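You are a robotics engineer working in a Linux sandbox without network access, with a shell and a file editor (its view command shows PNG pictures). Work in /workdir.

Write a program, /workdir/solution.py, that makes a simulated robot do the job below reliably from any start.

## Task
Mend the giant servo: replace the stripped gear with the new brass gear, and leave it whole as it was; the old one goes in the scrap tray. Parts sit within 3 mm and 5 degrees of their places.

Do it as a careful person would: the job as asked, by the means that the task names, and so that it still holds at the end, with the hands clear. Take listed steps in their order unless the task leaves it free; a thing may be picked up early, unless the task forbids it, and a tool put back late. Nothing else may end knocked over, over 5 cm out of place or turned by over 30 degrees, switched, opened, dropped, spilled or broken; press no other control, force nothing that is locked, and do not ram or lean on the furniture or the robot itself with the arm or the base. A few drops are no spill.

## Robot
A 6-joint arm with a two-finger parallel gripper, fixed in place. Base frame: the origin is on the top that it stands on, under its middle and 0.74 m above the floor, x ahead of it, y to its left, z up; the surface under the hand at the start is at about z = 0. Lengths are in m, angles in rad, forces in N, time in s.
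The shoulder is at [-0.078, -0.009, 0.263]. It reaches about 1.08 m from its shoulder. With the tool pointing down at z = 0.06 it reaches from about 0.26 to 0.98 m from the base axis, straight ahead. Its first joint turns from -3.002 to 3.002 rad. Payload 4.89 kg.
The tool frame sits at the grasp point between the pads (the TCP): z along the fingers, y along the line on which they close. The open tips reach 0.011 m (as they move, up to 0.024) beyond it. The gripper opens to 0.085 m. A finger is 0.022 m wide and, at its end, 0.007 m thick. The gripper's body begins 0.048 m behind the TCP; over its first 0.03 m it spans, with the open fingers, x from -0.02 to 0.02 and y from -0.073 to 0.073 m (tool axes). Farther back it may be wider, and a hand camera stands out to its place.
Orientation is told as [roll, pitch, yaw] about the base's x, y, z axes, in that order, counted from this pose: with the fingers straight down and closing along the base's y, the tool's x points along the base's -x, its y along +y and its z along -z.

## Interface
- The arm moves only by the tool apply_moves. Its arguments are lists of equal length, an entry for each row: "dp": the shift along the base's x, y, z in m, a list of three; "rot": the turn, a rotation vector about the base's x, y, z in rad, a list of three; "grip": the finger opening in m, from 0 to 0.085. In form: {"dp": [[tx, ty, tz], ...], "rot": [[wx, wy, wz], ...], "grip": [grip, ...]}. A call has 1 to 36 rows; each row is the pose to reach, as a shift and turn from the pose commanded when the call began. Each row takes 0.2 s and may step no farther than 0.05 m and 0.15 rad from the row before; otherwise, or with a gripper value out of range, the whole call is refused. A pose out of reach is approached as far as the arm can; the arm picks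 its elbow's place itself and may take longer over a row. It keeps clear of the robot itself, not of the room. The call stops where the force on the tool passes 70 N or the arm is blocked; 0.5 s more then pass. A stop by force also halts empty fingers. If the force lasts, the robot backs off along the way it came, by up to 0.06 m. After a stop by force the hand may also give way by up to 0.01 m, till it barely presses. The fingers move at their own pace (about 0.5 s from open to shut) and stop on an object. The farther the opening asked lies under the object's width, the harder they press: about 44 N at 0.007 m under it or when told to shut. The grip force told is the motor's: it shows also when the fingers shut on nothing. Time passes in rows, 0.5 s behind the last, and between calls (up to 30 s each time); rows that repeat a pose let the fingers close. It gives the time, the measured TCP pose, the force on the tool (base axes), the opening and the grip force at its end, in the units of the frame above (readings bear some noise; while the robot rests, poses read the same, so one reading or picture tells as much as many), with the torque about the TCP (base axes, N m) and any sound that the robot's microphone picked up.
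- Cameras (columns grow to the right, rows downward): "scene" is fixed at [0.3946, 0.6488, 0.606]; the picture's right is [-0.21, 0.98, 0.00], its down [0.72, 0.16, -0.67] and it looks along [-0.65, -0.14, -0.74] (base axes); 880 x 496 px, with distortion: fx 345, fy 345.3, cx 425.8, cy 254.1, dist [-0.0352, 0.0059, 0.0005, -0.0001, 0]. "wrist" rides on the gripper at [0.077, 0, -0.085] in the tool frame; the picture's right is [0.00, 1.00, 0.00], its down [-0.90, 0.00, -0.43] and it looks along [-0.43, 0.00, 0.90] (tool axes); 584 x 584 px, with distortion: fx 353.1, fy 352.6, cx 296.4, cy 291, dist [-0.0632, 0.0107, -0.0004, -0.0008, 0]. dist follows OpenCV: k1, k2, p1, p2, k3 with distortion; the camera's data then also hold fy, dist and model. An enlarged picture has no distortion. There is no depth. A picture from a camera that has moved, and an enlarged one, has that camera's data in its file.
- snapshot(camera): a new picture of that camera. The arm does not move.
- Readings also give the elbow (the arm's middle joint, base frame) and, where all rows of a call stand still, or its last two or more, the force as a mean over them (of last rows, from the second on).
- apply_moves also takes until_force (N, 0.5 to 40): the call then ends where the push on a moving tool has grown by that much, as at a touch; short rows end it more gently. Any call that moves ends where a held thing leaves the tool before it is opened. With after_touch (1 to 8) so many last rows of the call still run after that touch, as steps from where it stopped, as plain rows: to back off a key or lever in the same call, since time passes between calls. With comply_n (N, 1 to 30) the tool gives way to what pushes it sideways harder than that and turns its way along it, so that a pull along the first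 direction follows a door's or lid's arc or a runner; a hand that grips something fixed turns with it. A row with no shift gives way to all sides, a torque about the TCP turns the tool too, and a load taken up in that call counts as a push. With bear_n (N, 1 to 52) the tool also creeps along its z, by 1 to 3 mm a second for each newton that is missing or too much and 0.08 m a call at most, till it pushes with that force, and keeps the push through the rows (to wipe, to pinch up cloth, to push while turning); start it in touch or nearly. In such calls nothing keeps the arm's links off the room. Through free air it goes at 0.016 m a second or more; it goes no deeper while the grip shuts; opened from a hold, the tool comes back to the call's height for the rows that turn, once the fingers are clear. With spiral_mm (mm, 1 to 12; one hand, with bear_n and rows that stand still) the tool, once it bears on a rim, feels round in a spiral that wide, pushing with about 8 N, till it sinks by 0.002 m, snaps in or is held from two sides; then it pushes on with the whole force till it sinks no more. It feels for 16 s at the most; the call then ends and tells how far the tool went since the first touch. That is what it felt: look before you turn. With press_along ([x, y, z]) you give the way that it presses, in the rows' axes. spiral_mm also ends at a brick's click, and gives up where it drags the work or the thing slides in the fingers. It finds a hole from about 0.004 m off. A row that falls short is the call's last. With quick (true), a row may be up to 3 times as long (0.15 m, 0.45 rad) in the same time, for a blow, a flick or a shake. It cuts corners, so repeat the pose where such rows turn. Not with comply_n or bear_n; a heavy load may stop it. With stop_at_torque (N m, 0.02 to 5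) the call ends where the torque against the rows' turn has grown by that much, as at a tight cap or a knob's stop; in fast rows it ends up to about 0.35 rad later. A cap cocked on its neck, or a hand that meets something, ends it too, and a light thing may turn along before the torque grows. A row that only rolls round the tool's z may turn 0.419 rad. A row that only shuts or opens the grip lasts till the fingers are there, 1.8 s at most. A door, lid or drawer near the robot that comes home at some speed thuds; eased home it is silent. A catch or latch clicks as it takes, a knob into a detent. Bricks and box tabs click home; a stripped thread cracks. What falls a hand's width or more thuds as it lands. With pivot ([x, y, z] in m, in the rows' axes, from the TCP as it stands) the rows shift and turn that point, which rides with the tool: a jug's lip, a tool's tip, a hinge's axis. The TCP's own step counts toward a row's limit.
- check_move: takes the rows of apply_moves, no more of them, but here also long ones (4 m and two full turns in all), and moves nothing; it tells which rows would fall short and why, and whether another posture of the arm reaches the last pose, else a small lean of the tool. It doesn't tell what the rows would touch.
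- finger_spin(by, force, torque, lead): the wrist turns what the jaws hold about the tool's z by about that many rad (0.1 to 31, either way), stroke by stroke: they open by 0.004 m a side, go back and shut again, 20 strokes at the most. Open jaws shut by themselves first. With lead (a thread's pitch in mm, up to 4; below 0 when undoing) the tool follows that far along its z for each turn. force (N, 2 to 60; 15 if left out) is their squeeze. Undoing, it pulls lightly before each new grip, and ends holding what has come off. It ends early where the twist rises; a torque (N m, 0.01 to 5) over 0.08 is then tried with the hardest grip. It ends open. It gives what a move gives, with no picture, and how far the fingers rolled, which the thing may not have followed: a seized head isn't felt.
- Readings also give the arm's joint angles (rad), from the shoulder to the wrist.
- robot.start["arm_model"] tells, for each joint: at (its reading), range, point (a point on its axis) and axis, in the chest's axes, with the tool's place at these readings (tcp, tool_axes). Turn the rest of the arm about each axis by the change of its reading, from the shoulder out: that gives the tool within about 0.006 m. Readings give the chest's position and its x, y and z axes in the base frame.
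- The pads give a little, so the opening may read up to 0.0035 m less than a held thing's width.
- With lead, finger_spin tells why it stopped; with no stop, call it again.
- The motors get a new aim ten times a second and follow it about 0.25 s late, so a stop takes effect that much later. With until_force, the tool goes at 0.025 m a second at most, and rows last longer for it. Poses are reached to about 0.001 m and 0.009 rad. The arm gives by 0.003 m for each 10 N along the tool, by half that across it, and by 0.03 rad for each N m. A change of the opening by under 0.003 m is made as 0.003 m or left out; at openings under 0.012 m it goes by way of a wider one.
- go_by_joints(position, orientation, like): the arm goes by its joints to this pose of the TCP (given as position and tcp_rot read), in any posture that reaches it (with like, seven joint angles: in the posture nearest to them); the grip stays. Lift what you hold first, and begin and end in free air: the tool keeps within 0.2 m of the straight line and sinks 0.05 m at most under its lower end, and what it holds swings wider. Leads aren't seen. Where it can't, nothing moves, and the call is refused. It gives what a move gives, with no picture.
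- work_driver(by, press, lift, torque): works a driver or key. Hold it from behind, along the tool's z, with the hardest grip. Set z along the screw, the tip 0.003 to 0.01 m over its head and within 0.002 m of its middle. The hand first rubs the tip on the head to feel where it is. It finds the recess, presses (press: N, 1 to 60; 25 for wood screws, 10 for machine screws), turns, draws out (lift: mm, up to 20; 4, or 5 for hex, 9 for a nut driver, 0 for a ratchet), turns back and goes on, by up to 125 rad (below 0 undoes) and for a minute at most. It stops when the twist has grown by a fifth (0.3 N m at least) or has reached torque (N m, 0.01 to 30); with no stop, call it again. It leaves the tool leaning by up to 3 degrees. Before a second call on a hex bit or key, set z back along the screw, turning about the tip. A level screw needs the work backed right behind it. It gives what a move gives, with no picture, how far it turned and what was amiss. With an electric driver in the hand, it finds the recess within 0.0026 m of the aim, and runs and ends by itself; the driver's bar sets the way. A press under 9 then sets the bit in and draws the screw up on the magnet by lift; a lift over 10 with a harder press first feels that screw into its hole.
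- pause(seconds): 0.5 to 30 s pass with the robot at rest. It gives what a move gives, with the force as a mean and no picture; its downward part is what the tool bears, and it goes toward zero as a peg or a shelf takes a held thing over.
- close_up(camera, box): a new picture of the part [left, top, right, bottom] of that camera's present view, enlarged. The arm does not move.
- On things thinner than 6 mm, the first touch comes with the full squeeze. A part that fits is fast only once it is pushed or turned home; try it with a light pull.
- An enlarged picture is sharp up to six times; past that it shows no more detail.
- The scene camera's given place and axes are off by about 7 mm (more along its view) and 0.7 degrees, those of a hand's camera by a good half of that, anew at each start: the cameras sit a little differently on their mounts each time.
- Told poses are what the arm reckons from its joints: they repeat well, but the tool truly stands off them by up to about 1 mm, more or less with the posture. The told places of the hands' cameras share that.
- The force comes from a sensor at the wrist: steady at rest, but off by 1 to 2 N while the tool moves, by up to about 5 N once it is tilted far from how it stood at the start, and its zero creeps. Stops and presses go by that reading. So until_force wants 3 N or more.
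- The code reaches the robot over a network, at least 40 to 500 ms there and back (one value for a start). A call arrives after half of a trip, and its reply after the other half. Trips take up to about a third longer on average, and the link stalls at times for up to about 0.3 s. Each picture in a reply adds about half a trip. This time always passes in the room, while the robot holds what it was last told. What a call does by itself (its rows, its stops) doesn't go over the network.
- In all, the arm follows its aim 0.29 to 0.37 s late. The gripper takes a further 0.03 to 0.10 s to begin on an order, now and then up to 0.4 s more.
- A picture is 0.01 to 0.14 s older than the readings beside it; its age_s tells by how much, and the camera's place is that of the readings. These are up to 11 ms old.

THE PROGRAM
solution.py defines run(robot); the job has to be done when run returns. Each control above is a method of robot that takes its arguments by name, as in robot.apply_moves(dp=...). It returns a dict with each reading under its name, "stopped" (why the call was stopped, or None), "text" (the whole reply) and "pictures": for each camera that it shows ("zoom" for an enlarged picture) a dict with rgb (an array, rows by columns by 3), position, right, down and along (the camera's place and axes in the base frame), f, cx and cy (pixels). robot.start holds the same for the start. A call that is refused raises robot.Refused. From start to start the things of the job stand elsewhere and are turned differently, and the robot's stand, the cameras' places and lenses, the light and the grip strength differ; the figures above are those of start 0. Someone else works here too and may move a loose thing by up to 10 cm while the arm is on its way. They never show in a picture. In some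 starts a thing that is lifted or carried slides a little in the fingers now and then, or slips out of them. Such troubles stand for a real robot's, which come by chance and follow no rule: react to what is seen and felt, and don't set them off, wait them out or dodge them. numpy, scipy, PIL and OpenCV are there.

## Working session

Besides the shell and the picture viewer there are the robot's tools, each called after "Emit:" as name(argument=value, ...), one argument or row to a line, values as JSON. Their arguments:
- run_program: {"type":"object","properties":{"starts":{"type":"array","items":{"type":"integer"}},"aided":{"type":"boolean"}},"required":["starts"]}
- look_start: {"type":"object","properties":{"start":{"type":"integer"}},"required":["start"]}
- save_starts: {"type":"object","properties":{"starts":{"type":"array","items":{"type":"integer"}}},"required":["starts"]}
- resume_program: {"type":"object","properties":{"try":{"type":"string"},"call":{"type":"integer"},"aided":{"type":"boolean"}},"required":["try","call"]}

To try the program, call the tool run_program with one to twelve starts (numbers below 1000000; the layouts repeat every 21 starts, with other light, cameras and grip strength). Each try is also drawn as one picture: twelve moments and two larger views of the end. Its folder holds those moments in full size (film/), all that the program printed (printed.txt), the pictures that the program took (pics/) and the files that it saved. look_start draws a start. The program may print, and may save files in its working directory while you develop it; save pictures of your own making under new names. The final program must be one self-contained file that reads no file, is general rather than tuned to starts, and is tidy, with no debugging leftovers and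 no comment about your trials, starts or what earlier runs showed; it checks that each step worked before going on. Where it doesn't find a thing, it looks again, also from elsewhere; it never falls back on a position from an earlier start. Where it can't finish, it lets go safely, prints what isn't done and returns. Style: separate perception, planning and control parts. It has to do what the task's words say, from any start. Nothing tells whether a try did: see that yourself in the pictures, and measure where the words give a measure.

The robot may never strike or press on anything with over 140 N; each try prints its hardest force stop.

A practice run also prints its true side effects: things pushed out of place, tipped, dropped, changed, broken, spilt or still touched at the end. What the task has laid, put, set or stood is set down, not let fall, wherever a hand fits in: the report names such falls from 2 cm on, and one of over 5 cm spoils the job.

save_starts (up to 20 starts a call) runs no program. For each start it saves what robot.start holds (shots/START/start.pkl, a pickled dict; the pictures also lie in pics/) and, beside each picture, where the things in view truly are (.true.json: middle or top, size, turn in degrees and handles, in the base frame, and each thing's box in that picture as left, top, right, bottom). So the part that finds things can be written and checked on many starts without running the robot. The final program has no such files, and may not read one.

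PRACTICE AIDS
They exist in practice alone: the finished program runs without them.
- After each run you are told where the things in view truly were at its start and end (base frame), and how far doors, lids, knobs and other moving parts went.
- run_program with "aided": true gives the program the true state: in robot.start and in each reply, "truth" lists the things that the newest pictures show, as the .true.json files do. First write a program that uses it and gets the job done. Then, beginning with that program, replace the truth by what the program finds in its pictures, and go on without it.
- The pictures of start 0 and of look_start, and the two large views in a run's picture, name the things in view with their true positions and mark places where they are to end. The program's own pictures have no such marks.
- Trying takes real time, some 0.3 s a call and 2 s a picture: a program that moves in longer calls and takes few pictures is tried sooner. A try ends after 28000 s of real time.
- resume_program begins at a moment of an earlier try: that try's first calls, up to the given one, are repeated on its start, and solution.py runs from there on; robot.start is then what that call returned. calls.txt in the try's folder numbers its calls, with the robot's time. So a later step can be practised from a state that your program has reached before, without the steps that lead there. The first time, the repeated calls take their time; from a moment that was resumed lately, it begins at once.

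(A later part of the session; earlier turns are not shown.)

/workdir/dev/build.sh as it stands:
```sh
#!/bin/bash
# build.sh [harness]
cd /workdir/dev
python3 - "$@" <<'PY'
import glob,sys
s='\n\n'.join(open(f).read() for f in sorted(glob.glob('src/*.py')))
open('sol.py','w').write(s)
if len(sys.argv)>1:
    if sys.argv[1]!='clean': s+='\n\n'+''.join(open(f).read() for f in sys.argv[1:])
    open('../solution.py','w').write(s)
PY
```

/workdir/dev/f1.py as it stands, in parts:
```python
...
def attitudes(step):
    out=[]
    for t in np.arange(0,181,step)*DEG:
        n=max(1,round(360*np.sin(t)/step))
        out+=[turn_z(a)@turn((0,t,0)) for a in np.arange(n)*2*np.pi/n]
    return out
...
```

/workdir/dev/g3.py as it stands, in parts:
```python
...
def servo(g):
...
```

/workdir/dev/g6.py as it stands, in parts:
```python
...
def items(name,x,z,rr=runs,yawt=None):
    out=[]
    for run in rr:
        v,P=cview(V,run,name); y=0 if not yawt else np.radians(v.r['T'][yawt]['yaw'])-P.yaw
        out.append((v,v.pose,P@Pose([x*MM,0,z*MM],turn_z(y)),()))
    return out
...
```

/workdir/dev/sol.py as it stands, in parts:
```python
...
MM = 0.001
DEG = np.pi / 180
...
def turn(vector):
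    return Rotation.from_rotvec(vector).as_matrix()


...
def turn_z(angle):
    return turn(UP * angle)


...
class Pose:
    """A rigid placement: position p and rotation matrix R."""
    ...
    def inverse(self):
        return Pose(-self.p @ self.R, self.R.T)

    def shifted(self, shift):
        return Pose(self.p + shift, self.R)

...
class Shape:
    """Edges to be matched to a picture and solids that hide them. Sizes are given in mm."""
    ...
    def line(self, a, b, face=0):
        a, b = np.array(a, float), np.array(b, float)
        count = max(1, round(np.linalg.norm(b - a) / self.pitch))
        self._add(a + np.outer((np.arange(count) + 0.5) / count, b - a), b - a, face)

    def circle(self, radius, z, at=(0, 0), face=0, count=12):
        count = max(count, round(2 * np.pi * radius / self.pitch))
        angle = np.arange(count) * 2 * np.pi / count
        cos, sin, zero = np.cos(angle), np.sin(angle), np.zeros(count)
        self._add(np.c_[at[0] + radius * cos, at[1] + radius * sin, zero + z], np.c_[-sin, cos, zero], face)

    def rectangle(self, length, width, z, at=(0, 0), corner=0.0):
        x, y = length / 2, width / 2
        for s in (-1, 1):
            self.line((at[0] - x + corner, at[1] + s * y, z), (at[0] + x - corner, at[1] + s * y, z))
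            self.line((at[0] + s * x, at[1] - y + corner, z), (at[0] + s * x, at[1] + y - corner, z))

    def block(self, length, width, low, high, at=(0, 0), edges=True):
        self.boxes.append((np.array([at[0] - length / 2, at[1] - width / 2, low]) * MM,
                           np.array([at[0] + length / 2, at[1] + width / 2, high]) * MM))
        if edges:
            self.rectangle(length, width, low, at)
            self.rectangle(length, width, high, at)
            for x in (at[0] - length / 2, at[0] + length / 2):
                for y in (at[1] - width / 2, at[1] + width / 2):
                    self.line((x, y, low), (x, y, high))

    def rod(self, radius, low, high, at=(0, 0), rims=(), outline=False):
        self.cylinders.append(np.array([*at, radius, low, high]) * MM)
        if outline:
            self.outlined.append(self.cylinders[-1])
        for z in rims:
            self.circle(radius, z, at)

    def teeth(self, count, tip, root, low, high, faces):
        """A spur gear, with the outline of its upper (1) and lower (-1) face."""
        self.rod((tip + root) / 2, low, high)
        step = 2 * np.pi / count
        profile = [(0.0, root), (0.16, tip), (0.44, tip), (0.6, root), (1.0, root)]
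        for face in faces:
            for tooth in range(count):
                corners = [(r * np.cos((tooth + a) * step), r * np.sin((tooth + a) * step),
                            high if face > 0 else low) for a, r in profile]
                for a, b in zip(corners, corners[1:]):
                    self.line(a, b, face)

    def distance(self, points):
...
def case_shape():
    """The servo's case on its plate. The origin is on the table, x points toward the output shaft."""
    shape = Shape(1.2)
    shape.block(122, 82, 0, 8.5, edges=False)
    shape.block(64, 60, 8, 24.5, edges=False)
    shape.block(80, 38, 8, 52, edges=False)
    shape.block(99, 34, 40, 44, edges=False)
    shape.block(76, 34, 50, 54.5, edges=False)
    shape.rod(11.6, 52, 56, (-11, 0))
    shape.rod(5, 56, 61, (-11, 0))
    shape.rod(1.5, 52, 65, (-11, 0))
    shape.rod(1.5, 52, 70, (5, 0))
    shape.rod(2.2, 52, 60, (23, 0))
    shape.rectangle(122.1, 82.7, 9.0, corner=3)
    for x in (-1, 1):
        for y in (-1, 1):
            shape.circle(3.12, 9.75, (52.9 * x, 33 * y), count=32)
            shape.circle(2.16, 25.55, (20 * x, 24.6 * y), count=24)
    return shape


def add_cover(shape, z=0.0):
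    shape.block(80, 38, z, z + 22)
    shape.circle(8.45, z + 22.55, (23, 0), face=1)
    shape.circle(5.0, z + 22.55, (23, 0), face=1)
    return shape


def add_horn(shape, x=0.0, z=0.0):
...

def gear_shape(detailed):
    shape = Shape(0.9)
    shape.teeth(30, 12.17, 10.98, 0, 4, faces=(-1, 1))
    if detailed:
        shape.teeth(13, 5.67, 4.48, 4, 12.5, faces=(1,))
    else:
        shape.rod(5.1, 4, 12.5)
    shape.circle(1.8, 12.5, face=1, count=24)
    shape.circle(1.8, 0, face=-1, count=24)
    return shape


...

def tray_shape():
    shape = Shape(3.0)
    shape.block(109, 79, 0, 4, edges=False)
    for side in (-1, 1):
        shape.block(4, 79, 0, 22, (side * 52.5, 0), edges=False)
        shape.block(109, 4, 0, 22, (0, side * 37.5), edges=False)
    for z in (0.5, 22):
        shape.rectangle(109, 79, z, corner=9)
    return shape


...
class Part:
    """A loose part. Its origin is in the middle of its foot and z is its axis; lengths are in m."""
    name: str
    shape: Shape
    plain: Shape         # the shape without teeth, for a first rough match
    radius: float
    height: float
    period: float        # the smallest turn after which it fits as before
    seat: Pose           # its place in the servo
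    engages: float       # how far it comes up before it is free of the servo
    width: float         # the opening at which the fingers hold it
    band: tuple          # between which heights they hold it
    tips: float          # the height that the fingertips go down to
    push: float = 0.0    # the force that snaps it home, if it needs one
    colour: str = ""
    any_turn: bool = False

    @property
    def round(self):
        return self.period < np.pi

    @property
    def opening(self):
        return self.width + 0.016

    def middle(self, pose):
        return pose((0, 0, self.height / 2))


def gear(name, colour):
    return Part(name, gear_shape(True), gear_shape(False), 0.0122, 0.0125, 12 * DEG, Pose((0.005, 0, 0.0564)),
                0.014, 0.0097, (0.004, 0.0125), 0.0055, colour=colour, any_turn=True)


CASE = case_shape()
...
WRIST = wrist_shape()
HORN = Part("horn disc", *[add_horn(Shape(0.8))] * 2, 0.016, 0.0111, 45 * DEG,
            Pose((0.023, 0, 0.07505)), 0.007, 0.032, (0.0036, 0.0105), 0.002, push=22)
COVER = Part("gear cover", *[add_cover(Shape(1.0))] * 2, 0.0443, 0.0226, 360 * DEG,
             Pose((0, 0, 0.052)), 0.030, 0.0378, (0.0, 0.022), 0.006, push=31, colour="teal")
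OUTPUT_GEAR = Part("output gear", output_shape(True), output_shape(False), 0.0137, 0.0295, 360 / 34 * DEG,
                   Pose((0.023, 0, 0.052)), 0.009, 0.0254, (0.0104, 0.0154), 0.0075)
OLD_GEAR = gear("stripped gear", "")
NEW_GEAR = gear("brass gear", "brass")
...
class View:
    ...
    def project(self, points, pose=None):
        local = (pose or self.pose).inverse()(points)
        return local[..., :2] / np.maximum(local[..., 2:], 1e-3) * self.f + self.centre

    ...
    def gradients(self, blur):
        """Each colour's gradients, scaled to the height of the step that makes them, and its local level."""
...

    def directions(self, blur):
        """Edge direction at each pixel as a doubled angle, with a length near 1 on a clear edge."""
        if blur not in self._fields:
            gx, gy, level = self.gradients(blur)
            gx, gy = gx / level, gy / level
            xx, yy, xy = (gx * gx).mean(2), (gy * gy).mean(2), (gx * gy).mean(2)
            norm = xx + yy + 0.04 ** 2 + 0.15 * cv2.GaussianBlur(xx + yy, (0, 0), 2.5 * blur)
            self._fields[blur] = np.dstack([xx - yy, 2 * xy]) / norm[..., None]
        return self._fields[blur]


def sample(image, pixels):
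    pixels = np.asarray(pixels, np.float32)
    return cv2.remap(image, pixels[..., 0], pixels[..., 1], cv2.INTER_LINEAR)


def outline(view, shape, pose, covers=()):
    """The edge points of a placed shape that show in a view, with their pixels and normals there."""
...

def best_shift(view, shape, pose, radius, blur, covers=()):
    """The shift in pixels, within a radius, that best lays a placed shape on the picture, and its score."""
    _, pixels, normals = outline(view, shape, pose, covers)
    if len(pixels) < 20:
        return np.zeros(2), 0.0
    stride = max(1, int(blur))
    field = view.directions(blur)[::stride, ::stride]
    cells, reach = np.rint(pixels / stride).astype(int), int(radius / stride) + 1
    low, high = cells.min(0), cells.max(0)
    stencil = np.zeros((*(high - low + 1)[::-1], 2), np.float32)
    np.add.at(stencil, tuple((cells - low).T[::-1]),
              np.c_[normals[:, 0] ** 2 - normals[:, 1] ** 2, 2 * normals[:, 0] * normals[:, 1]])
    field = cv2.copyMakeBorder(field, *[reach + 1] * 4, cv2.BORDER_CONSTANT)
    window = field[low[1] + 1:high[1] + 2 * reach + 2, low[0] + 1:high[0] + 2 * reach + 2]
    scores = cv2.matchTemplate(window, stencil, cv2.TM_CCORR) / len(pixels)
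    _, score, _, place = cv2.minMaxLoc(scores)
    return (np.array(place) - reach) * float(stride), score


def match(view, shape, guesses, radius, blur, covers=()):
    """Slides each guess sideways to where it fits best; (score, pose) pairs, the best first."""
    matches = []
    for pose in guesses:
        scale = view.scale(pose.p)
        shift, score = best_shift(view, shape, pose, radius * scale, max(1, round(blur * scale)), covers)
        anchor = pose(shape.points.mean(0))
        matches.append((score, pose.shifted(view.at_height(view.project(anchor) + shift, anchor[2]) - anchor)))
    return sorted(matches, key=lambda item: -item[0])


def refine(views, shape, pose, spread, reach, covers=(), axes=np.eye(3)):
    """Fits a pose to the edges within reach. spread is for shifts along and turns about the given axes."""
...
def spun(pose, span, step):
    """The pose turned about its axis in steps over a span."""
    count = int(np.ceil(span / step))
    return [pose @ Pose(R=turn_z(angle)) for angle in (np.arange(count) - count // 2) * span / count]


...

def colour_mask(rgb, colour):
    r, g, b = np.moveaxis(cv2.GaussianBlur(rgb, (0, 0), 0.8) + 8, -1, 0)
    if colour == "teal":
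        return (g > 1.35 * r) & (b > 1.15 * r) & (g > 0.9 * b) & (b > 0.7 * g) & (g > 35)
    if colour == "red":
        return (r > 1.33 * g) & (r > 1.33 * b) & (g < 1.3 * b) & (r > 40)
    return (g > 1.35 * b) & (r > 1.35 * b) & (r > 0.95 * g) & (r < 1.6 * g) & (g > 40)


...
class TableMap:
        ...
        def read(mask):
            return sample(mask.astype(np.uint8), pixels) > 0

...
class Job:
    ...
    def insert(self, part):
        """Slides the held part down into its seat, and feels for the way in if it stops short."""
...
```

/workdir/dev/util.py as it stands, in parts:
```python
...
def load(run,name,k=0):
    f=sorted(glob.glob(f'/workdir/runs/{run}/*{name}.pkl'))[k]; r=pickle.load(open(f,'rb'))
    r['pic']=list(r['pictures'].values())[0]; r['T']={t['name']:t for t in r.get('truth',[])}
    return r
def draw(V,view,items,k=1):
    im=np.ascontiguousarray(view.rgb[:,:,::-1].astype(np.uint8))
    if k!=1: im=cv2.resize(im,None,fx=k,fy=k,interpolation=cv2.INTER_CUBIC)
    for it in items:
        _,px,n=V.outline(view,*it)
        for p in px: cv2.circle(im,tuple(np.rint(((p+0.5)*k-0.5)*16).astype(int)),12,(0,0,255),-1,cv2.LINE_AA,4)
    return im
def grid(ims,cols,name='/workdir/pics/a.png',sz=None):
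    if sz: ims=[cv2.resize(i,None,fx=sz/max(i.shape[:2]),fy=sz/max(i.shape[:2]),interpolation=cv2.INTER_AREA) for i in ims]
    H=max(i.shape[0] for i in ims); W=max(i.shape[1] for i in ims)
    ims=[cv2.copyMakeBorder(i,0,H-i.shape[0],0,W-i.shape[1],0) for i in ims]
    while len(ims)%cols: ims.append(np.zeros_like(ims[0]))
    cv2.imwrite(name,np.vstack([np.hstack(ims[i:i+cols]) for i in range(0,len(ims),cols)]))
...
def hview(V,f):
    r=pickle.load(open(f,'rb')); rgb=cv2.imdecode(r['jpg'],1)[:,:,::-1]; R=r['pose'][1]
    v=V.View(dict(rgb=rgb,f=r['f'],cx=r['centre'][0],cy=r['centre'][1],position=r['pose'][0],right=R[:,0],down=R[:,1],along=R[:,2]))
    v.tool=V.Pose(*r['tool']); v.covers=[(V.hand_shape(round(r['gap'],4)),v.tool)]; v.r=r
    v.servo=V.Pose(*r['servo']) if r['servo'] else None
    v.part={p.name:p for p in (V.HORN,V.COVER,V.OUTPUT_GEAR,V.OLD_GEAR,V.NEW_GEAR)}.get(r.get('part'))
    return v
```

View /workdir/pics/a.png

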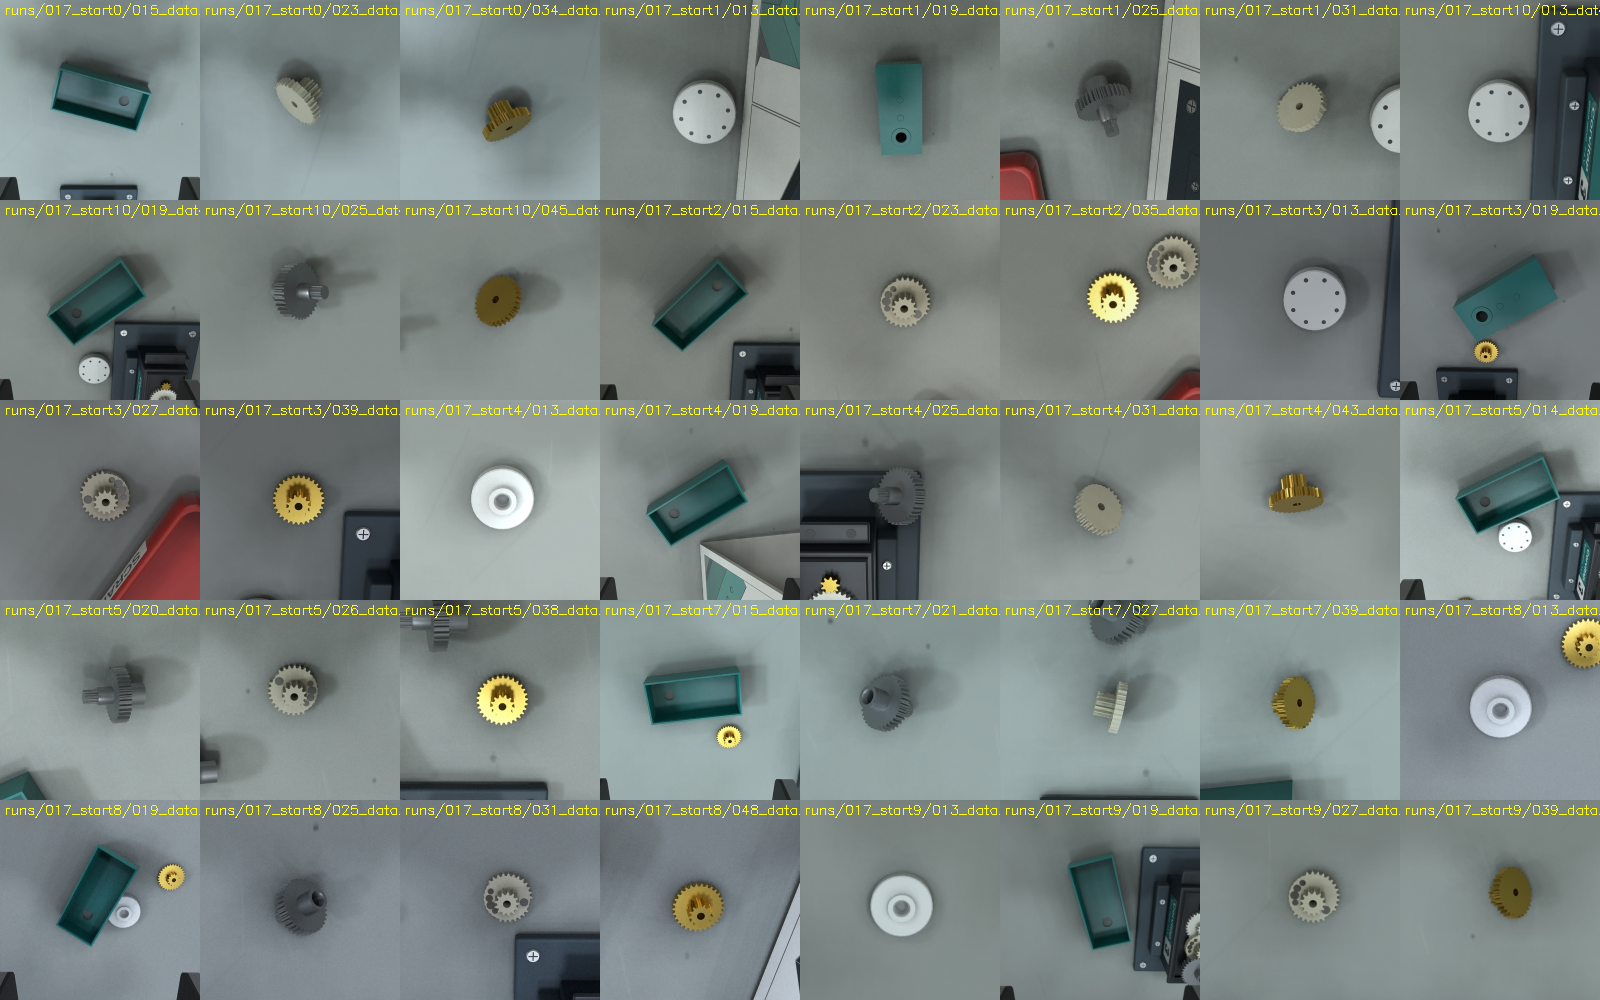

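```bash
cd /workdir/dev; cp -r src src_v1; python3 - <<'E'
import re
def sub(f,a,b):
    s=open(f).read(); assert s.count(a)==1,(f,a,s.count(a)); open(f,'w').write(s.replace(a,b))
sub('src/2_shape.py','''    def teeth(self, count, tip, root, low, high, faces):
        """A spur gear, with the outline of its upper (1) and lower (-1) face."""
        self.rod((tip + root) / 2, low, high)
        step = 2 * np.pi / count
        profile = [(0.0, root), (0.16, tip), (0.44, tip), (0.6, root), (1.0, root)]
        for face in faces:
            for tooth in range(count):
                corners = [(r * np.cos((tooth + a) * step), r * np.sin((tooth + a) * step),
                            high if face > 0 else low) for a, r in profile]
                for a, b in zip(corners, corners[1:]):
                    self.line(a, b, face)
''','''    def teeth(self, count, tip, root, low, high, faces, ridges):
        """A spur gear, with the outline of its upper (1) and lower (-1) face and perhaps its teeth's ridges."""
        self.rod((tip + root) / 2, low, high)
        step = 2 * np.pi / count
        profile = [(0.0, root), (0.16, tip), (0.44, tip), (0.6, root), (1.0, root)]
        for tooth in range(count):
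            corners = [(r * np.cos((tooth + a) * step), r * np.sin((tooth + a) * step)) for a, r in profile]
            for face in faces:
                z = high if face > 0 else low
                for a, b in zip(corners, corners[1:]):
                    self.line((*a, z), (*b, z), face)
            for corner in corners[1:1 + ridges]:
                self.line((*corner, low), (*corner, high))
''')
s=open('src/3_models.py').read()
a=s.index('def gear_shape'); b=s.index('def tray_shape')
s=s[:a]+'''def hollow_cover():
    shape = Shape(2.0)
    shape.block(80, 38, 20, 22, edges=False)
    for side in (-1, 1):
        shape.block(2, 38, 0, 22, (side * 39, 0), edges=False)
        shape.block(80, 2, 0, 22, (0, side * 18), edges=False)
    shape.frame(80, 38, 0, 22)
    shape.frame(75.6, 33.6, 0, 19.8)
    shape.circle(8.45, 22.55, (23, 0), face=1)
    for z, face in ((22.55, 1), (19.8, -1)):
        shape.circle(5.0, z, (23, 0), face)
    return shape


def bored_horn():
    shape = add_horn(Shape(0.8))
    shape.circle(3.3, 0, face=-1)
    shape.circle(6.1, 3.5, face=-1)
    return shape


def gear_shape(detail):
    shape = Shape(0.9)
    shape.teeth(30, 12.17, 10.98, 0, 4, faces=(-1, 1), ridges=2 * (detail > 1))
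    if detail:
        shape.teeth(13, 5.67, 4.48, 4, 12.5, faces=(1,), ridges=2 * (detail > 1))
    else:
        shape.rod(5.1, 4, 12.5)
    shape.circle(1.8, 12.5, face=1, count=24)
    shape.circle(1.8, 0, face=-1, count=24)
    return shape


def output_shape(detail):
    shape = Shape(0.9)
    shape.teeth(34, 13.66, 12.46, 10.4, 15.4, faces=(-1, 1), ridges=2 * (detail > 1))
    if detail:
        shape.teeth(15, 3.33, 3.0, 23.2, 29.45, faces=(1,), ridges=1 * (detail > 1))
    else:
        shape.rod(3.2, 23.2, 29.45, rims=(29.45,), outline=True)
    shape.rod(4.08, 15.4, 23.2, rims=(23.2,), outline=True)
    shape.rod(5.5, 0, 10.4, rims=(0,), outline=True)
    shape.circle(2.8, 0, face=-1)
    return shape


'''+s[b:]
s=s.replace('''    shape: Shape
    plain: Shape         # the shape without teeth, for a first rough match
''','''    plain: Shape         # without the small teeth, for a first rough match
    shape: Shape
    fallen: Shape        # with the edges that show when it lies on its side or back
''')
s=s.replace('gear_shape(True), gear_shape(False)','*map(gear_shape, range(3))').replace('output_shape(True), output_shape(False)','*map(output_shape, range(3))')
s=s.replace('*[add_horn(Shape(0.8))] * 2,','*[add_horn(Shape(0.8))] * 2, bored_horn(),').replace('*[add_cover(Shape(1.0))] * 2,','*[add_cover(Shape(1.0))] * 2, hollow_cover(),')
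open('src/3_models.py','w').write(s)
sub('src/2_shape.py','''    def block(self, length, width, low, high, at=(0, 0), edges=True):
        self.boxes.append((np.array([at[0] - length / 2, at[1] - width / 2, low]) * MM,
                           np.array([at[0] + length / 2, at[1] + width / 2, high]) * MM))
        if edges:
            self.rectangle(length, width, low, at)
            self.rectangle(length, width, high, at)
            for x in (at[0] - length / 2, at[0] + length / 2):
                for y in (at[1] - width / 2, at[1] + width / 2):
                    self.line((x, y, low), (x, y, high))
''','''    def frame(self, length, width, low, high):
        """The twelve edges of a box."""
        self.rectangle(length, width, low)
        self.rectangle(length, width, high)
        for x in (-length / 2, length / 2):
            for y in (-width / 2, width / 2):
                self.line((x, y, low), (x, y, high))

    def block(self, length, width, low, high, at=(0, 0)):
        self.boxes.append((np.array([at[0] - length / 2, at[1] - width / 2, low]) * MM,
                           np.array([at[0] + length / 2, at[1] + width / 2, high]) * MM))
''')
sub('src/2_shape.py','''    def rectangle(self, length, width, z, at=(0, 0), corner=0.0):
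        x, y = length / 2, width / 2
        for s in (-1, 1):
            self.line((at[0] - x + corner, at[1] + s * y, z), (at[0] + x - corner, at[1] + s * y, z))
            self.line((at[0] + s * x, at[1] - y + corner, z), (at[0] + s * x, at[1] + y - corner, z))
''','''    def rectangle(self, length, width, z, corner=0.0):
        x, y = length / 2, width / 2
        for side in (-1, 1):
            self.line((corner - x, side * y, z), (x - corner, side * y, z))
            self.line((side * x, corner - y, z), (side * x, y - corner, z))
''')
s=open('src/3_models.py').read()
s=s.replace(', edges=False)',')').replace('    shape.block(80, 38, z, z + 22)\n','    shape.block(80, 38, z, z + 22)\n    shape.frame(80, 38, z, z + 22)\n')
open('src/3_models.py','w').write(s)

sub('src/4_view.py','''    def directions(self, blur):
        """Edge direction at each pixel as a doubled angle, with a length near 1 on a clear edge."""
        if blur not in self._fields:
            gx, gy, level = self.gradients(blur)
            gx, gy = gx / level, gy / level
            xx, yy, xy = (gx * gx).mean(2), (gy * gy).mean(2), (gx * gy).mean(2)
            norm = xx + yy + 0.04 ** 2 + 0.15 * cv2.GaussianBlur(xx + yy, (0, 0), 2.5 * blur)
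            self._fields[blur] = np.dstack([xx - yy, 2 * xy]) / norm[..., None]
        return self._fields[blur]
''','''    def directions(self, blur, grain=False):
        """Edge direction as a doubled angle, with a length near 1 on a clear edge, at every blur-th pixel.

        With grain, fine edges are pooled over the blur rather than smoothed away by it.
        """
        if (blur, grain) not in self._fields:
            gx, gy, level = self.gradients(1 if grain else blur)
            gx, gy = gx / level, gy / level
            tensor = np.dstack([(a * b).mean(2) for a, b in ((gx, gx), (gy, gy), (gx, gy))])
            xx, yy, xy = np.moveaxis(cv2.GaussianBlur(tensor, (0, 0), blur) if grain else tensor, 2, 0)
            norm = xx + yy + (0.02 if grain else 0.04) ** 2 + 0.15 * cv2.GaussianBlur(xx + yy, (0, 0), 2.5 * blur)
            self._fields[blur, grain] = (np.dstack([xx - yy, 2 * xy]) / norm[..., None])[::blur, ::blur].copy()
        return self._fields[blur, grain]
''')
s=open('src/4_view.py').read()
a=s.index('def best_shift')
s=s[:a]+'''def shift_scores(view, shape, pose, radius, blur, covers=(), grain=False):
    """How well a placed shape lies on the picture for each shift within a radius.

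    Radius and blur are lengths at the shape. Returns the scores, with no shift in the middle,
    the pixels from one to the next and the number of edge points that they are the mean of.
    """
    scale = view.scale(pose.p)
    stride = max(1, round(blur * scale))
    reach = int(radius * scale / stride) + 1
    _, pixels, normals = outline(view, shape, pose, covers)
    if len(pixels) < 20:
        return np.zeros((1, 1), np.float32), stride, 0
    cells = np.rint(pixels / stride).astype(int)
    low, high = cells.min(0), cells.max(0)
    stencil = np.zeros((*(high - low + 1)[::-1], 2), np.float32)
    np.add.at(stencil, tuple((cells - low).T[::-1]),
              np.c_[normals[:, 0] ** 2 - normals[:, 1] ** 2, 2 * normals[:, 0] * normals[:, 1]])
    field = cv2.copyMakeBorder(view.directions(stride, grain), *[reach + 1] * 4, cv2.BORDER_CONSTANT)
    window = field[low[1] + 1:high[1] + 2 * reach + 2, low[0] + 1:high[0] + 2 * reach + 2]
    return cv2.matchTemplate(window, stencil, cv2.TM_CCORR) / len(pixels), stride, len(pixels)
'''
open('src/4_view.py','w').write(s)
sub('src/5_detect.py','''        scale = view.scale(pose.p)
        shift, score = best_shift(view, shape, pose, radius * scale, max(1, round(blur * scale)), covers)
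        anchor''','''        scores, stride, _ = shift_scores(view, shape, pose, radius, blur, covers)
        _, score, _, cell = cv2.minMaxLoc(scores)
        shift = (np.array(cell) - len(scores) // 2) * stride
        anchor''')
sub('src/5_detect.py','''def colour_mask(''','''def attitudes(part):
    """Rotations spread over all the ways in which a part may lie."""
    step = 15 if part.round else 20
    for tilt in np.arange(0, 181, step) * DEG:
        for heading in np.linspace(0, 2 * np.pi, max(1, round(360 * np.sin(tilt) / step)), endpoint=False):
            for spin in np.arange(0, 1 if part.round else 180, step) * DEG:
                yield turn_z(heading) @ turn((0, tilt, 0)) @ turn_z(spin)


class Lattice:
    """Points round a centre at which the middle of a part may lie, and where they show in several views."""

    def __init__(self, views, part, centre, radius, rise, blur):
        self.views, self.part, self.centre, self.blur = views, part, centre, blur
        self.radius = 1.2 * radius + 0.5 * rise
        across, up = (np.arange(-half, half + 1e-9, max(1.5 * blur, radius / 30)) for half in (radius, rise))
        self.points = centre + np.stack(np.meshgrid(across, across, up), -1).reshape(len(across), -1, 3)
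        self.shifts = [(view.project(self.points) - view.project(centre)).astype(np.float32) for view in views]

    def best(self, R):
        """The evidence of all the views for the part in an attitude, and its pose, at the best of the points."""
        pose, total = Pose(self.centre - R[:, 2] * self.part.height / 2, R), 0
        for view, shifts in zip(self.views, self.shifts):
            scores, stride, count = shift_scores(view, self.part.fallen, pose, self.radius, self.blur, grain=True)
            total = total + np.sqrt(count) * sample(scores, shifts / stride + len(scores) // 2)
        return float(total.max()), pose.shifted(self.points.reshape(-1, 3)[total.argmax()] - self.centre)


def home_in(views, part, pose, covers):
    """The share of its edges met and the pose of a fallen part that lies roughly at a pose."""
    blur, axes = 0.045 * part.radius, np.eye(3)[:2 if part.round else 3]
    for step in np.array([8, 8, 4, 2]) * DEG:
        lattice = Lattice(views, part, part.middle(pose), 6 * blur, 6 * blur, blur)
        turns = [np.zeros(3), *(step * axes), *(-step * axes)]
        pose = max((lattice.best(pose.R @ turn(vector)) for vector in turns), key=lambda item: item[0])[1]
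    middle = Pose((0, 0, part.height / 2))
    spins = spun(pose @ middle, *((part.period, part.period / 4) if part.round else (2 * np.pi, np.pi)))
    return max((refine(views, part.fallen, spin @ middle.inverse(), (0.001,) * 3 + (0.05,) * 3, 1.5 * blur, covers)
                for spin in spins), key=lambda item: item[0])


def find_fallen(views, part, centres, radius, covers):
    """The share of its edges met and the pose of a part that lies any way up within a radius of some centres."""
    blur, matches, starts = (0.045 if part.round else 0.08) * part.radius, [], []
    for centre in centres:
        lattice = Lattice(views, part, centre, radius, 0.014, blur)
        matches += [lattice.best(R) for R in attitudes(part)]
    for _, pose in sorted(matches, key=lambda item: -item[0]):
        if len(starts) < 5 and all(pose.R[:, 2] @ other.R[:, 2] < np.cos(25 * DEG) or np.linalg.norm(
                part.middle(pose) - part.middle(other)) > part.radius / 2 for other in starts):
            starts.append(pose)
    return [home_in(views, part, pose, covers) for pose in starts]


def colour_mask(''')
E
./build.sh; cat > f2.py <<'E'
import sys,time; sys.path.insert(0,'/workdir/dev')
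from util import *
import sol as V
from sol import *
cv2.setNumThreads(1)
def cases(pat='',names=None):
    for d in sorted(glob.glob('/workdir/runs/01[37]_start*'))+sorted(glob.glob('/workdir/runs/02*_start*')):
        if pat not in d: continue
        G={}
        for f in sorted(glob.glob(d+'/*data.pkl')): G.setdefault(pickle.load(open(f,'rb'))['part'],[]).append(f)
        for n,fs in G.items():
            if names and not any(k in n for k in names): continue
            vs=[hview(V,f) for f in fs]; v=vs[-1]
            t=v.r['truth'][n if n!='brass gear' else 'new brass gear']
            P={p.name:p for p in (HORN,COVER,OUTPUT_GEAR,OLD_GEAR,NEW_GEAR)}
            covers=[(CASE,v.servo)]+[(P[a].shape,Pose(p,R)) for a,p,R in v.r['bodies'] if a!=n]
            yield d.split('/')[-1],v.part,vs,t,covers
if __name__=='__main__':
  ims=[]
  for name,part,vs,t,covers in cases('',sys.argv[2:]):
    views=vs[-3:]; c=np.array(t['centre']); table=vs[0].servo.p[2]
    cen=np.array([c[0]+0.008,c[1]-0.006,table+(0.017 if c[2]-table<0.04 else 0.067)])
    t0=time.time()
    res=sorted(find_fallen(views,part,[cen],0.025,covers),key=lambda i:-i[0])
    print(name,part.name,t['tilt'],len(vs),'err',np.round((part.middle(res[0][1])-c)*1e3,1),[(round(a,2),round(p.tilt/DEG)) for a,p in res],'%.1fs'%(time.time()-t0),flush=True)
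    ims.append(draw(V,views[-1],[(part.fallen,res[0][1])]))
  grid(ims,6,name='/workdir/pics/%s.png'%sys.argv[1],sz=260)
E
export OMP_NUM_THREADS=1; python3 f2.py a output horn > /tmp/a.txt 2>&1 & python3 f2.py b brass strip > /tmp/b.txt 2>&1; wait; cat /tmp/a.txt /tmp/b.txt
```

```text
013_start100 output gear 48 5 err [ 0.5 -1.2  0.8] [(0.45, 48), (0.44, 48), (0.25, 114), (0.15, 105), (0.14, 118)] 6.1s
013_start105 output gear 50 5 err [ 0.8  0.8 -0. ] [(0.39, 56), (0.34, 62), (0.32, 70), (0.28, 141), (0.25, 108)] 6.1s
013_start106 output gear 126 5 err [-0.2  1.3  0.6] [(0.38, 123), (0.33, 132), (0.28, 64), (0.23, 75), (0.16, 28)] 6.2s
013_start110 output gear 126 5 err [ 1.5 -0.   0.1] [(0.52, 126), (0.52, 126), (0.31, 116), (0.25, 70), (0.22, 79)] 6.1s
017_start1 horn disc 0 4 err [ 0.1 -0.5 -0.8] [(0.9, 0), (0.6, 179), (0.6, 7), (0.5, 173), (0.42, 158)] 4.4s
017_start1 output gear 50 4 err [ 0.6 -0.1  0.3] [(0.52, 50), (0.3, 72), (0.22, 102), (0.21, 98), (0.21, 80)] 5.5s
017_start10 horn disc 0 4 err [-0.2 -0.5  1.3] [(0.55, 1), (0.5, 5), (0.36, 170), (0.35, 18), (0.3, 159)] 4.4s
017_start10 output gear 50 4 err [0.5 0.2 1.6] [(0.4, 51), (0.3, 136), (0.29, 70), (0.29, 41), (0.15, 102)] 5.6s
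017_start3 horn disc 0 4 err [ 0.9  0.6 -0.6] [(0.81, 1), (0.53, 179), (0.45, 20), (0.45, 14), (0.43, 174)] 4.3s
017_start4 horn disc 180 4 err [-1.2 -0.9 -0.8] [(0.65, 180), (0.65, 180), (0.65, 179), (0.65, 180), (0.65, 180)] 4.6s
017_start4 output gear 50 4 err [-0.5 -0.5  0.2] [(0.52, 50), (0.36, 133), (0.17, 68), (0.15, 71), (0.14, 96)] 5.7s
017_start5 output gear 75 4 err [-0.3 -0.2 -0.8] [(0.57, 75), (0.46, 78), (0.36, 63), (0.33, 108), (0.32, 110)] 5.7s
017_start7 output gear 126 4 err [-0.2 -0.6  1.3] [(0.42, 125), (0.28, 60), (0.26, 63), (0.17, 103), (0.16, 75)] 5.6s
017_start8 horn disc 180 4 err [-0.  -0.7 -0.7] [(0.61, 179), (0.61, 179), (0.61, 179), (0.49, 167), (0.48, 170)] 4.3s
017_start8 output gear 126 4 err [ 0.9 -0.   0.3] [(0.47, 125), (0.33, 58), (0.3, 109), (0.27, 71), (0.2, 82)] 5.6s
017_start9 horn disc 180 4 err [ 0.5  0.2 -2. ] [(0.65, 180), (0.65, 180), (0.65, 180), (0.56, 174), (0.56, 174)] 4.3s
017_start0 stripped gear 126 4 err [-1.   0.5 -0.6] [(0.53, 126), (0.16, 73), (0.12, 102), (0.08, 75), (0.08, 100)] 5.1s
017_start0 brass gear 125 4 err [-0.7 -0.4 -0.7] [(0.57, 125), (0.57, 125), (0.21, 71), (0.19, 74), (0.18, 89)] 5.0s
017_start1 stripped gear 128 4 err [-1.3 25.1  3.4] [(0.13, 82), (0.11, 97), (0.1, 88), (0.1, 74), (0.1, 104)] 4.7s
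017_start10 brass gear 128 4 err [-0.  -0.5  1.4] [(0.35, 128), (0.34, 128), (0.24, 115), (0.12, 99), (0.11, 84)] 5.3s
017_start2 stripped gear 0 4 err [ 0.3  1.2 -1.6] [(0.15, 38), (0.13, 76), (0.13, 78), (0.13, 102), (0.12, 90)] 5.2s
017_start2 brass gear 0 4 err [ 0.7 -0.3  0.7] [(0.39, 1), (0.13, 76), (0.13, 86), (0.12, 75), (0.11, 70)] 5.0s
017_start3 stripped gear 0 4 err [ 25.9 -14.6  -6.4] [(0.18, 69), (0.17, 98), (0.16, 74), (0.16, 101), (0.14, 73)] 5.0s
017_start3 brass gear 0 4 err [ 29.1 -31.5   1.9] [(0.12, 75), (0.11, 97), (0.11, 65), (0.11, 107), (0.09, 72)] 4.8s
017_start4 stripped gear 125 4 err [-1.1 -0.3 -0.2] [(0.47, 125), (0.26, 107), (0.21, 110), (0.19, 83), (0.14, 104)] 4.8s
017_start4 brass gear 127 4 err [-1. -1. -1.] [(0.59, 127), (0.55, 127), (0.3, 105), (0.22, 76), (0.19, 76)] 4.9s
017_start5 stripped gear 0 4 err [ 0.2  5.7 -2.6] [(0.14, 91), (0.14, 100), (0.12, 118), (0.11, 83), (0.1, 97)] 5.0s
017_start5 brass gear 0 4 err [32.8 -4.  27.3] [(0.19, 83), (0.16, 97), (0.15, 48), (0.15, 48), (0.1, 74)] 5.2s
017_start7 stripped gear 90 4 err [ 0.5 -0.3  0.5] [(0.42, 90), (0.41, 94), (0.25, 82), (0.12, 104), (0.11, 71)] 5.0s
017_start7 brass gear 125 4 err [-0.  -0.6  0.2] [(0.5, 125), (0.36, 114), (0.14, 71), (0.13, 79), (0.12, 96)] 5.0s
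017_start8 stripped gear 0 4 err [ 43.1 -24.6  -6. ] [(0.26, 60), (0.21, 76), (0.18, 47), (0.16, 91), (0.14, 75)] 4.8s
017_start8 brass gear 0 3 err [ 43.7 -15.6  17.8] [(0.27, 110), (0.18, 112), (0.18, 74), (0.16, 64), (0.16, 107)] 4.4s
017_start9 stripped gear 0 4 err [ 2.4 -2.5 -5.1] [(0.14, 77), (0.14, 34), (0.13, 98), (0.1, 90), (0.08, 89)] 4.9s
017_start9 brass gear 126 4 err [ 1.1  0.6 -1.8] [(0.44, 126), (0.44, 126), (0.32, 116), (0.15, 83), (0.12, 78)] 5.3s
```

```bash
cd /workdir/dev; cat > f3.py <<'E'
import sys,time; sys.path.insert(0,'/workdir/dev')
from f2 import *
MODE=sys.argv[1]
def shift_scores(view, shape, pose, radius, blur, covers=(), grain=False):
    scale = view.scale(pose.p)
    stride = max(1, round(blur * scale))
    reach = int(radius * scale / stride) + 1
    _, pixels, normals = outline(view, shape, pose, covers)
    if len(pixels) < 20:
        return np.zeros((1, 1), np.float32), stride, 0
    cells = np.rint(pixels / stride).astype(int)
    low, high = cells.min(0), cells.max(0)
    stencil = np.zeros((*(high - low + 1)[::-1], 3), np.float32)
    np.add.at(stencil, tuple((cells - low).T[::-1]),
              np.c_[normals[:, 0] ** 2 - normals[:, 1] ** 2, 2 * normals[:, 0] * normals[:, 1],np.ones(len(normals))])
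    if 's' in MODE:
        dens=cv2.GaussianBlur(stencil[...,2],(0,0),1.0)
        stencil=stencil/(dens[...,None]+0.3)
    stencil=np.ascontiguousarray(stencil[...,:2])
    norm=np.linalg.norm(cv2.GaussianBlur(cv2.copyMakeBorder(stencil,4,4,4,4,0),(0,0),SIG))
    field = cv2.copyMakeBorder(view.directions(stride, grain), *[reach + 1] * 4, cv2.BORDER_CONSTANT)
    window = field[low[1] + 1:high[1] + 2 * reach + 2, low[0] + 1:high[0] + 2 * reach + 2]
    return cv2.matchTemplate(window, stencil, cv2.TM_CCORR) / norm, stride, 1
SIG=float(sys.argv[2])
V.shift_scores=shift_scores
for name,part,vs,t,covers in cases('',['brass','strip','output']):
    views=vs[-3:]; c=np.array(t['centre']); table=vs[0].servo.p[2]
    cen=np.array([c[0]+0.008,c[1]-0.006,table+(0.017 if c[2]-table<0.04 else 0.067)])
    L=Lattice(views,part,cen,0.025,0.014,0.045*part.radius)
    m=sorted([L.best(R) for R in attitudes(part)],key=lambda i:-i[0])
    good=[i for i,(s,p) in enumerate(m) if np.linalg.norm(part.middle(p)-c)<0.0035 and abs(p.tilt/DEG-t['tilt'])<16]
    print('%s:%d:%s'%(part.name[0],t['tilt'],good[0] if good else '-'),end=' ',flush=True)
print()
E
export OMP_NUM_THREADS=1; (python3 f3.py n 1.0;python3 f3.py n 2.0) > /tmp/a.txt 2>&1 & (python3 f3.py s 1.0; python3 f3.py s 2.0) > /tmp/b.txt 2>&1; wait; cat /tmp/a.txt /tmp/b.txt
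```

```text
o:48:0 o:50:0 o:126:0 o:126:0 s:126:0 b:125:0 o:50:0 s:128:2 o:50:0 b:128:0 s:0:8 b:0:0 s:0:52 b:0:2 o:50:0 s:125:0 b:127:0 o:75:0 s:0:4 b:0:20 o:126:0 s:90:0 b:125:0 o:126:0 s:0:72 b:0:42 s:0:6 b:126:0 
o:48:0 o:50:0 o:126:0 o:126:0 s:126:1 b:125:0 o:50:0 s:128:10 o:50:0 b:128:1 s:0:2 b:0:0 s:0:3 b:0:0 o:50:0 s:125:0 b:127:0 o:75:0 s:0:0 b:0:0 o:126:0 s:90:0 b:125:0 o:126:0 s:0:0 b:0:15 s:0:2 b:126:0 
o:48:0 o:50:0 o:126:0 o:126:0 s:126:0 b:125:0 o:50:0 s:128:6 o:50:0 b:128:0 s:0:1 b:0:0 s:0:48 b:0:14 o:50:0 s:125:0 b:127:0 o:75:0 s:0:1 b:0:26 o:126:0 s:90:0 b:125:0 o:126:0 s:0:72 b:0:44 s:0:1 b:126:0 
o:48:0 o:50:0 o:126:0 o:126:0 s:126:0 b:125:0 o:50:0 s:128:15 o:50:0 b:128:2 s:0:0 b:0:0 s:0:0 b:0:0 o:50:0 s:125:0 b:127:0 o:75:0 s:0:0 b:0:1 o:126:0 s:90:0 b:125:0 o:126:0 s:0:2 b:0:14 s:0:1 b:126:0 
```

```bash
cd /workdir/dev; cat > ed.py <<'E'
def sub(f,a,b):
    f='/workdir/dev/src/'+f if '/' not in f else f
    s=open(f).read(); assert s.count(a)==1,(f,a[:60],s.count(a)); open(f,'w').write(s.replace(a,b))
def between(f,a,b,new):
    f='/workdir/dev/src/'+f
    s=open(f).read(); assert s.count(a)==1,(f,a,s.count(a)); i=s.index(a); j=s.index(b,i+1) if b else len(s); open(f,'w').write(s[:i]+new+s[j:])
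E
python3 - <<'E'
import sys; sys.path.insert(0,'/workdir/dev')
from ed import *
sub('4_view.py','''    Radius and blur are lengths at the shape. Returns the scores, with no shift in the middle,
    the pixels from one to the next and the number of edge points that they are the mean of.
''','''    Radius and blur are lengths at the shape. With grain, the scores of different attitudes can be compared.
    Returns the scores, with no shift in the middle, and the pixels from one to the next.
''')
sub('4_view.py','np.float32), stride, 0','np.float32), stride')
sub('4_view.py','''    return cv2.matchTemplate(window, stencil, cv2.TM_CCORR) / len(pixels), stride, len(pixels)''','''    weight = np.linalg.norm(cv2.GaussianBlur(np.pad(stencil, [(4, 4), (4, 4), (0, 0)]), (0, 0), 2)) if grain else 0
    return cv2.matchTemplate(window, stencil, cv2.TM_CCORR) / (weight or len(pixels)), stride''')
sub('5_detect.py','scores, stride, _ =','scores, stride =')
sub('5_detect.py','scores, stride, count =','scores, stride =')
sub('5_detect.py','total + np.sqrt(count) * sample','total + sample')
sub('5_detect.py','len(starts) < 5','len(starts) < 10')
sub('5_detect.py','''    return max((refine(views, part.fallen, spin @ middle.inverse(), (0.001,) * 3 + (0.05,) * 3, 1.5 * blur, covers)
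                for spin in spins), key=lambda item: item[0])
''','''    pose = max((refine(views, part.fallen, spin @ middle.inverse(), (0.001,) * 3 + (0.05,) * 3, 1.5 * blur, covers)
                for spin in spins), key=lambda item: item[0])[1]
    return np.mean([refine([view], part.fallen, pose, (0.0003,) * 3 + (0.005,) * 3, blur, covers)[0]
                    for view in views]), pose
''')
E
./build.sh; sed -i 's/for a,p in res\]/for a,p in res[:6]]/; s/round(a,2)/round(float(a),2)/' f2.py
export OMP_NUM_THREADS=1; python3 f2.py a output horn cover > /tmp/a.txt 2>&1 & python3 f2.py b brass strip > /tmp/b.txt 2>&1; wait; cat /tmp/a.txt /tmp/b.txt
```

```text
013_start100 output gear 48 5 err [ 0.7 -1.2  0.1] [(0.53, 48), (0.45, 48), (0.27, 37), (0.26, 129), (0.16, 121), (0.15, 119)] 10.8s
013_start103 gear cover 11 5 err [0.  0.  1.3] [(0.9, 12), (0.9, 12), (0.9, 12), (0.9, 12), (0.42, 168), (0.42, 168)] 10.3s
013_start105 output gear 50 5 err [0.1 1.  0.6] [(0.54, 50), (0.51, 51), (0.4, 56), (0.34, 61), (0.33, 135), (0.32, 76)] 11.2s
013_start106 output gear 126 5 err [-0.2  1.3  0.6] [(0.43, 123), (0.37, 132), (0.31, 55), (0.31, 55), (0.25, 112), (0.21, 82)] 11.0s
013_start110 output gear 126 5 err [ 1.5 -0.   0.1] [(0.54, 126), (0.47, 122), (0.42, 54), (0.31, 116), (0.25, 71), (0.24, 75)] 10.5s
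017_start0 gear cover 180 4 err [-0.7  0.9 -0.1] [(0.71, 0), (0.62, 179), (0.39, 15), (0.37, 166), (0.36, 161), (0.35, 159)] 9.3s
017_start1 horn disc 0 4 err [ 0.1 -0.5 -0.8] [(0.93, 0), (0.93, 0), (0.93, 0), (0.93, 0), (0.93, 1), (0.54, 175)] 7.7s
017_start1 gear cover 0 4 err [0.5 0.1 0.4] [(0.87, 0), (0.87, 0), (0.87, 0), (0.87, 0), (0.87, 0), (0.87, 0)] 9.4s
017_start1 output gear 50 4 err [ 0.6 -0.1  0.3] [(0.54, 50), (0.54, 50), (0.27, 134), (0.21, 80), (0.2, 94), (0.17, 97)] 9.7s
017_start10 horn disc 0 4 err [ 0.2 -0.5  0.2] [(0.87, 2), (0.69, 5), (0.68, 5), (0.64, 2), (0.63, 2), (0.51, 11)] 7.1s
017_start10 gear cover 180 4 err [-0.4 -0.4  0.5] [(0.56, 178), (0.55, 12), (0.52, 12), (0.41, 16), (0.41, 167), (0.4, 160)] 10.7s
017_start10 output gear 50 4 err [0.5 0.2 1.6] [(0.44, 51), (0.33, 46), (0.3, 136), (0.3, 70), (0.25, 127), (0.21, 49)] 9.7s
017_start2 gear cover 180 4 err [-0.2 -0.8  0.3] [(0.59, 180), (0.53, 178), (0.48, 11), (0.41, 13), (0.4, 9), (0.4, 170)] 10.9s
017_start3 horn disc 0 4 err [ 0.9  0.6 -0.6] [(0.89, 1), (0.89, 0), (0.88, 1), (0.88, 1), (0.88, 1), (0.61, 178)] 7.1s
017_start3 gear cover 0 4 err [ 0.7 -0.1  0.2] [(0.89, 0), (0.89, 0), (0.89, 0), (0.44, 180), (0.4, 29), (0.38, 179)] 10.8s
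017_start4 horn disc 180 4 err [-1.2 -0.9 -0.8] [(0.7, 180), (0.7, 180), (0.7, 180), (0.7, 180), (0.7, 180), (0.65, 177)] 7.5s
017_start4 gear cover 180 4 err [-0.9 -1.2 -0.3] [(0.64, 180), (0.63, 180), (0.56, 5), (0.51, 6), (0.42, 49), (0.4, 156)] 10.4s
017_start4 output gear 50 4 err [-0.5 -0.5  0.1] [(0.55, 51), (0.36, 133), (0.17, 68), (0.16, 82), (0.16, 75), (0.15, 126)] 9.0s
017_start5 gear cover 180 4 err [-0.   0.6 -0.8] [(0.58, 180), (0.58, 4), (0.46, 18), (0.42, 163), (0.42, 172), (0.35, 22)] 10.7s
017_start5 output gear 75 4 err [-0.3 -0.2 -0.8] [(0.59, 75), (0.51, 79), (0.38, 109), (0.36, 63), (0.32, 119), (0.24, 33)] 9.6s
017_start7 gear cover 180 4 err [ 0.8 -0.6  0.5] [(0.65, 180), (0.65, 180), (0.5, 9), (0.42, 13), (0.41, 164), (0.39, 14)] 10.5s
017_start7 output gear 126 4 err [-0.2 -0.6  1.3] [(0.48, 125), (0.48, 125), (0.38, 55), (0.38, 55), (0.37, 117), (0.24, 77)] 10.0s
017_start8 horn disc 180 4 err [-0.  -0.7 -0.7] [(0.68, 179), (0.68, 179), (0.68, 179), (0.68, 179), (0.68, 179), (0.68, 179)] 7.6s
017_start8 gear cover 165 4 err [-0.5 -1.1  0.4] [(0.68, 14), (0.58, 166), (0.51, 21), (0.44, 11), (0.42, 165), (0.4, 4)] 9.6s
017_start8 output gear 126 4 err [ 1.3 -0.2 -0.8] [(0.39, 126), (0.39, 55), (0.34, 133), (0.31, 109), (0.3, 62), (0.27, 78)] 9.0s
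017_start9 horn disc 180 4 err [ 0.5  0.2 -2. ] [(0.68, 180), (0.68, 180), (0.68, 180), (0.68, 180), (0.68, 179), (0.68, 180)] 7.0s
017_start9 gear cover 180 4 err [ 1.3 -0.1 -1.8] [(0.61, 180), (0.57, 4), (0.41, 12), (0.35, 48), (0.34, 165), (0.34, 171)] 9.6s
017_start0 stripped gear 126 4 err [-1.   0.5 -0.6] [(0.55, 126), (0.21, 152), (0.13, 89), (0.12, 24), (0.11, 73), (0.11, 127)] 8.1s
017_start0 brass gear 125 4 err [-0.7 -0.4 -0.7] [(0.59, 125), (0.59, 125), (0.59, 125), (0.58, 125), (0.2, 67), (0.18, 89)] 7.6s
017_start1 stripped gear 128 4 err [ 0.6 -0.4  0.7] [(0.46, 128), (0.21, 154), (0.16, 152), (0.15, 158), (0.12, 27), (0.11, 26)] 8.4s
017_start10 brass gear 128 4 err [-0.  -0.4  1.3] [(0.53, 128), (0.41, 127), (0.23, 111), (0.18, 157), (0.17, 162), (0.13, 112)] 7.7s
017_start2 stripped gear 0 4 err [-0.9 -0.7  1.1] [(0.27, 10), (0.23, 8), (0.2, 146), (0.17, 160), (0.15, 150), (0.14, 43)] 8.0s
017_start2 brass gear 0 4 err [ 0.7 -0.2  0.8] [(0.45, 0), (0.23, 16), (0.23, 9), (0.22, 12), (0.18, 164), (0.16, 159)] 8.3s
017_start3 stripped gear 0 4 err [-0.1 -0.8  0.2] [(0.29, 14), (0.18, 69), (0.17, 75), (0.17, 77), (0.15, 62), (0.15, 104)] 8.2s
017_start3 brass gear 0 4 err [ 0.5 -0.4  0.4] [(0.49, 0), (0.24, 13), (0.17, 167), (0.15, 157), (0.14, 22), (0.12, 75)] 7.7s
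017_start4 stripped gear 125 4 err [-1.1 -0.3 -0.2] [(0.48, 125), (0.48, 125), (0.26, 118), (0.25, 107), (0.17, 164), (0.17, 82)] 7.9s
017_start4 brass gear 127 4 err [-1. -1. -1.] [(0.59, 127), (0.29, 107), (0.27, 152), (0.23, 98), (0.2, 71), (0.19, 76)] 7.5s
017_start5 stripped gear 0 4 err [ 0.8  1.  -0.7] [(0.28, 10), (0.27, 15), (0.19, 17), (0.16, 154), (0.16, 151), (0.12, 116)] 7.7s
017_start5 brass gear 0 4 err [-0.5  1.   0.2] [(0.29, 7), (0.22, 9), (0.18, 164), (0.17, 162), (0.16, 51), (0.16, 66)] 7.7s
017_start7 stripped gear 90 4 err [ 0.5 -0.3  0.5] [(0.45, 90), (0.26, 121), (0.23, 93), (0.22, 59), (0.21, 66), (0.2, 101)] 7.8s
017_start7 brass gear 125 4 err [-0.  -0.6  0.2] [(0.6, 125), (0.36, 114), (0.29, 147), (0.18, 163), (0.18, 171), (0.16, 26)] 8.1s
017_start8 stripped gear 0 4 err [ 43.1 -24.6  -6. ] [(0.27, 60), (0.25, 16), (0.23, 76), (0.22, 138), (0.18, 49), (0.17, 152)] 7.5s
017_start8 brass gear 0 3 err [ 2.3 -3.9 -2.2] [(0.2, 23), (0.17, 151), (0.17, 150), (0.17, 108), (0.16, 64), (0.12, 26)] 8.1s
017_start9 stripped gear 0 4 err [ 2.   0.  -0.2] [(0.26, 9), (0.2, 12), (0.17, 30), (0.16, 161), (0.14, 150), (0.14, 45)] 7.7s
017_start9 brass gear 126 4 err [ 1.1  0.6 -1.8] [(0.52, 126), (0.52, 126), (0.32, 116), (0.23, 152), (0.14, 74), (0.14, 75)] 8.3s
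```

```bash
cd /workdir/dev; cat > f4.py <<'E'
from f2 import *
ims=[]
for name,part,vs,t,covers in cases('',['cover','horn']):
    if t['tilt']<170 or name not in ('017_start0','017_start4','017_start9'): continue
    views=vs[-3:]; c=np.array(t['centre'])
    R=turn_z(t['yaw']*DEG)@turn((np.pi,0,0))
    met,pose=home_in(views,part,Pose(c-R[:,2]*part.height/2,R),covers)
    v=views[1]; pose=refine([v],part.fallen,pose,(0.0003,)*3+(0.005,)*3,0.001)[1]
    im=draw(V,v,[(part.fallen,pose)],2); p=(v.project(c)*2).astype(int); h=330 if part is COVER else 260
    ims.append(im[max(0,p[1]-h):p[1]+h,max(0,p[0]-h):p[0]+h])
grid(ims,3,sz=560)
E
python3 f4.py
```

```text
(no output)
```

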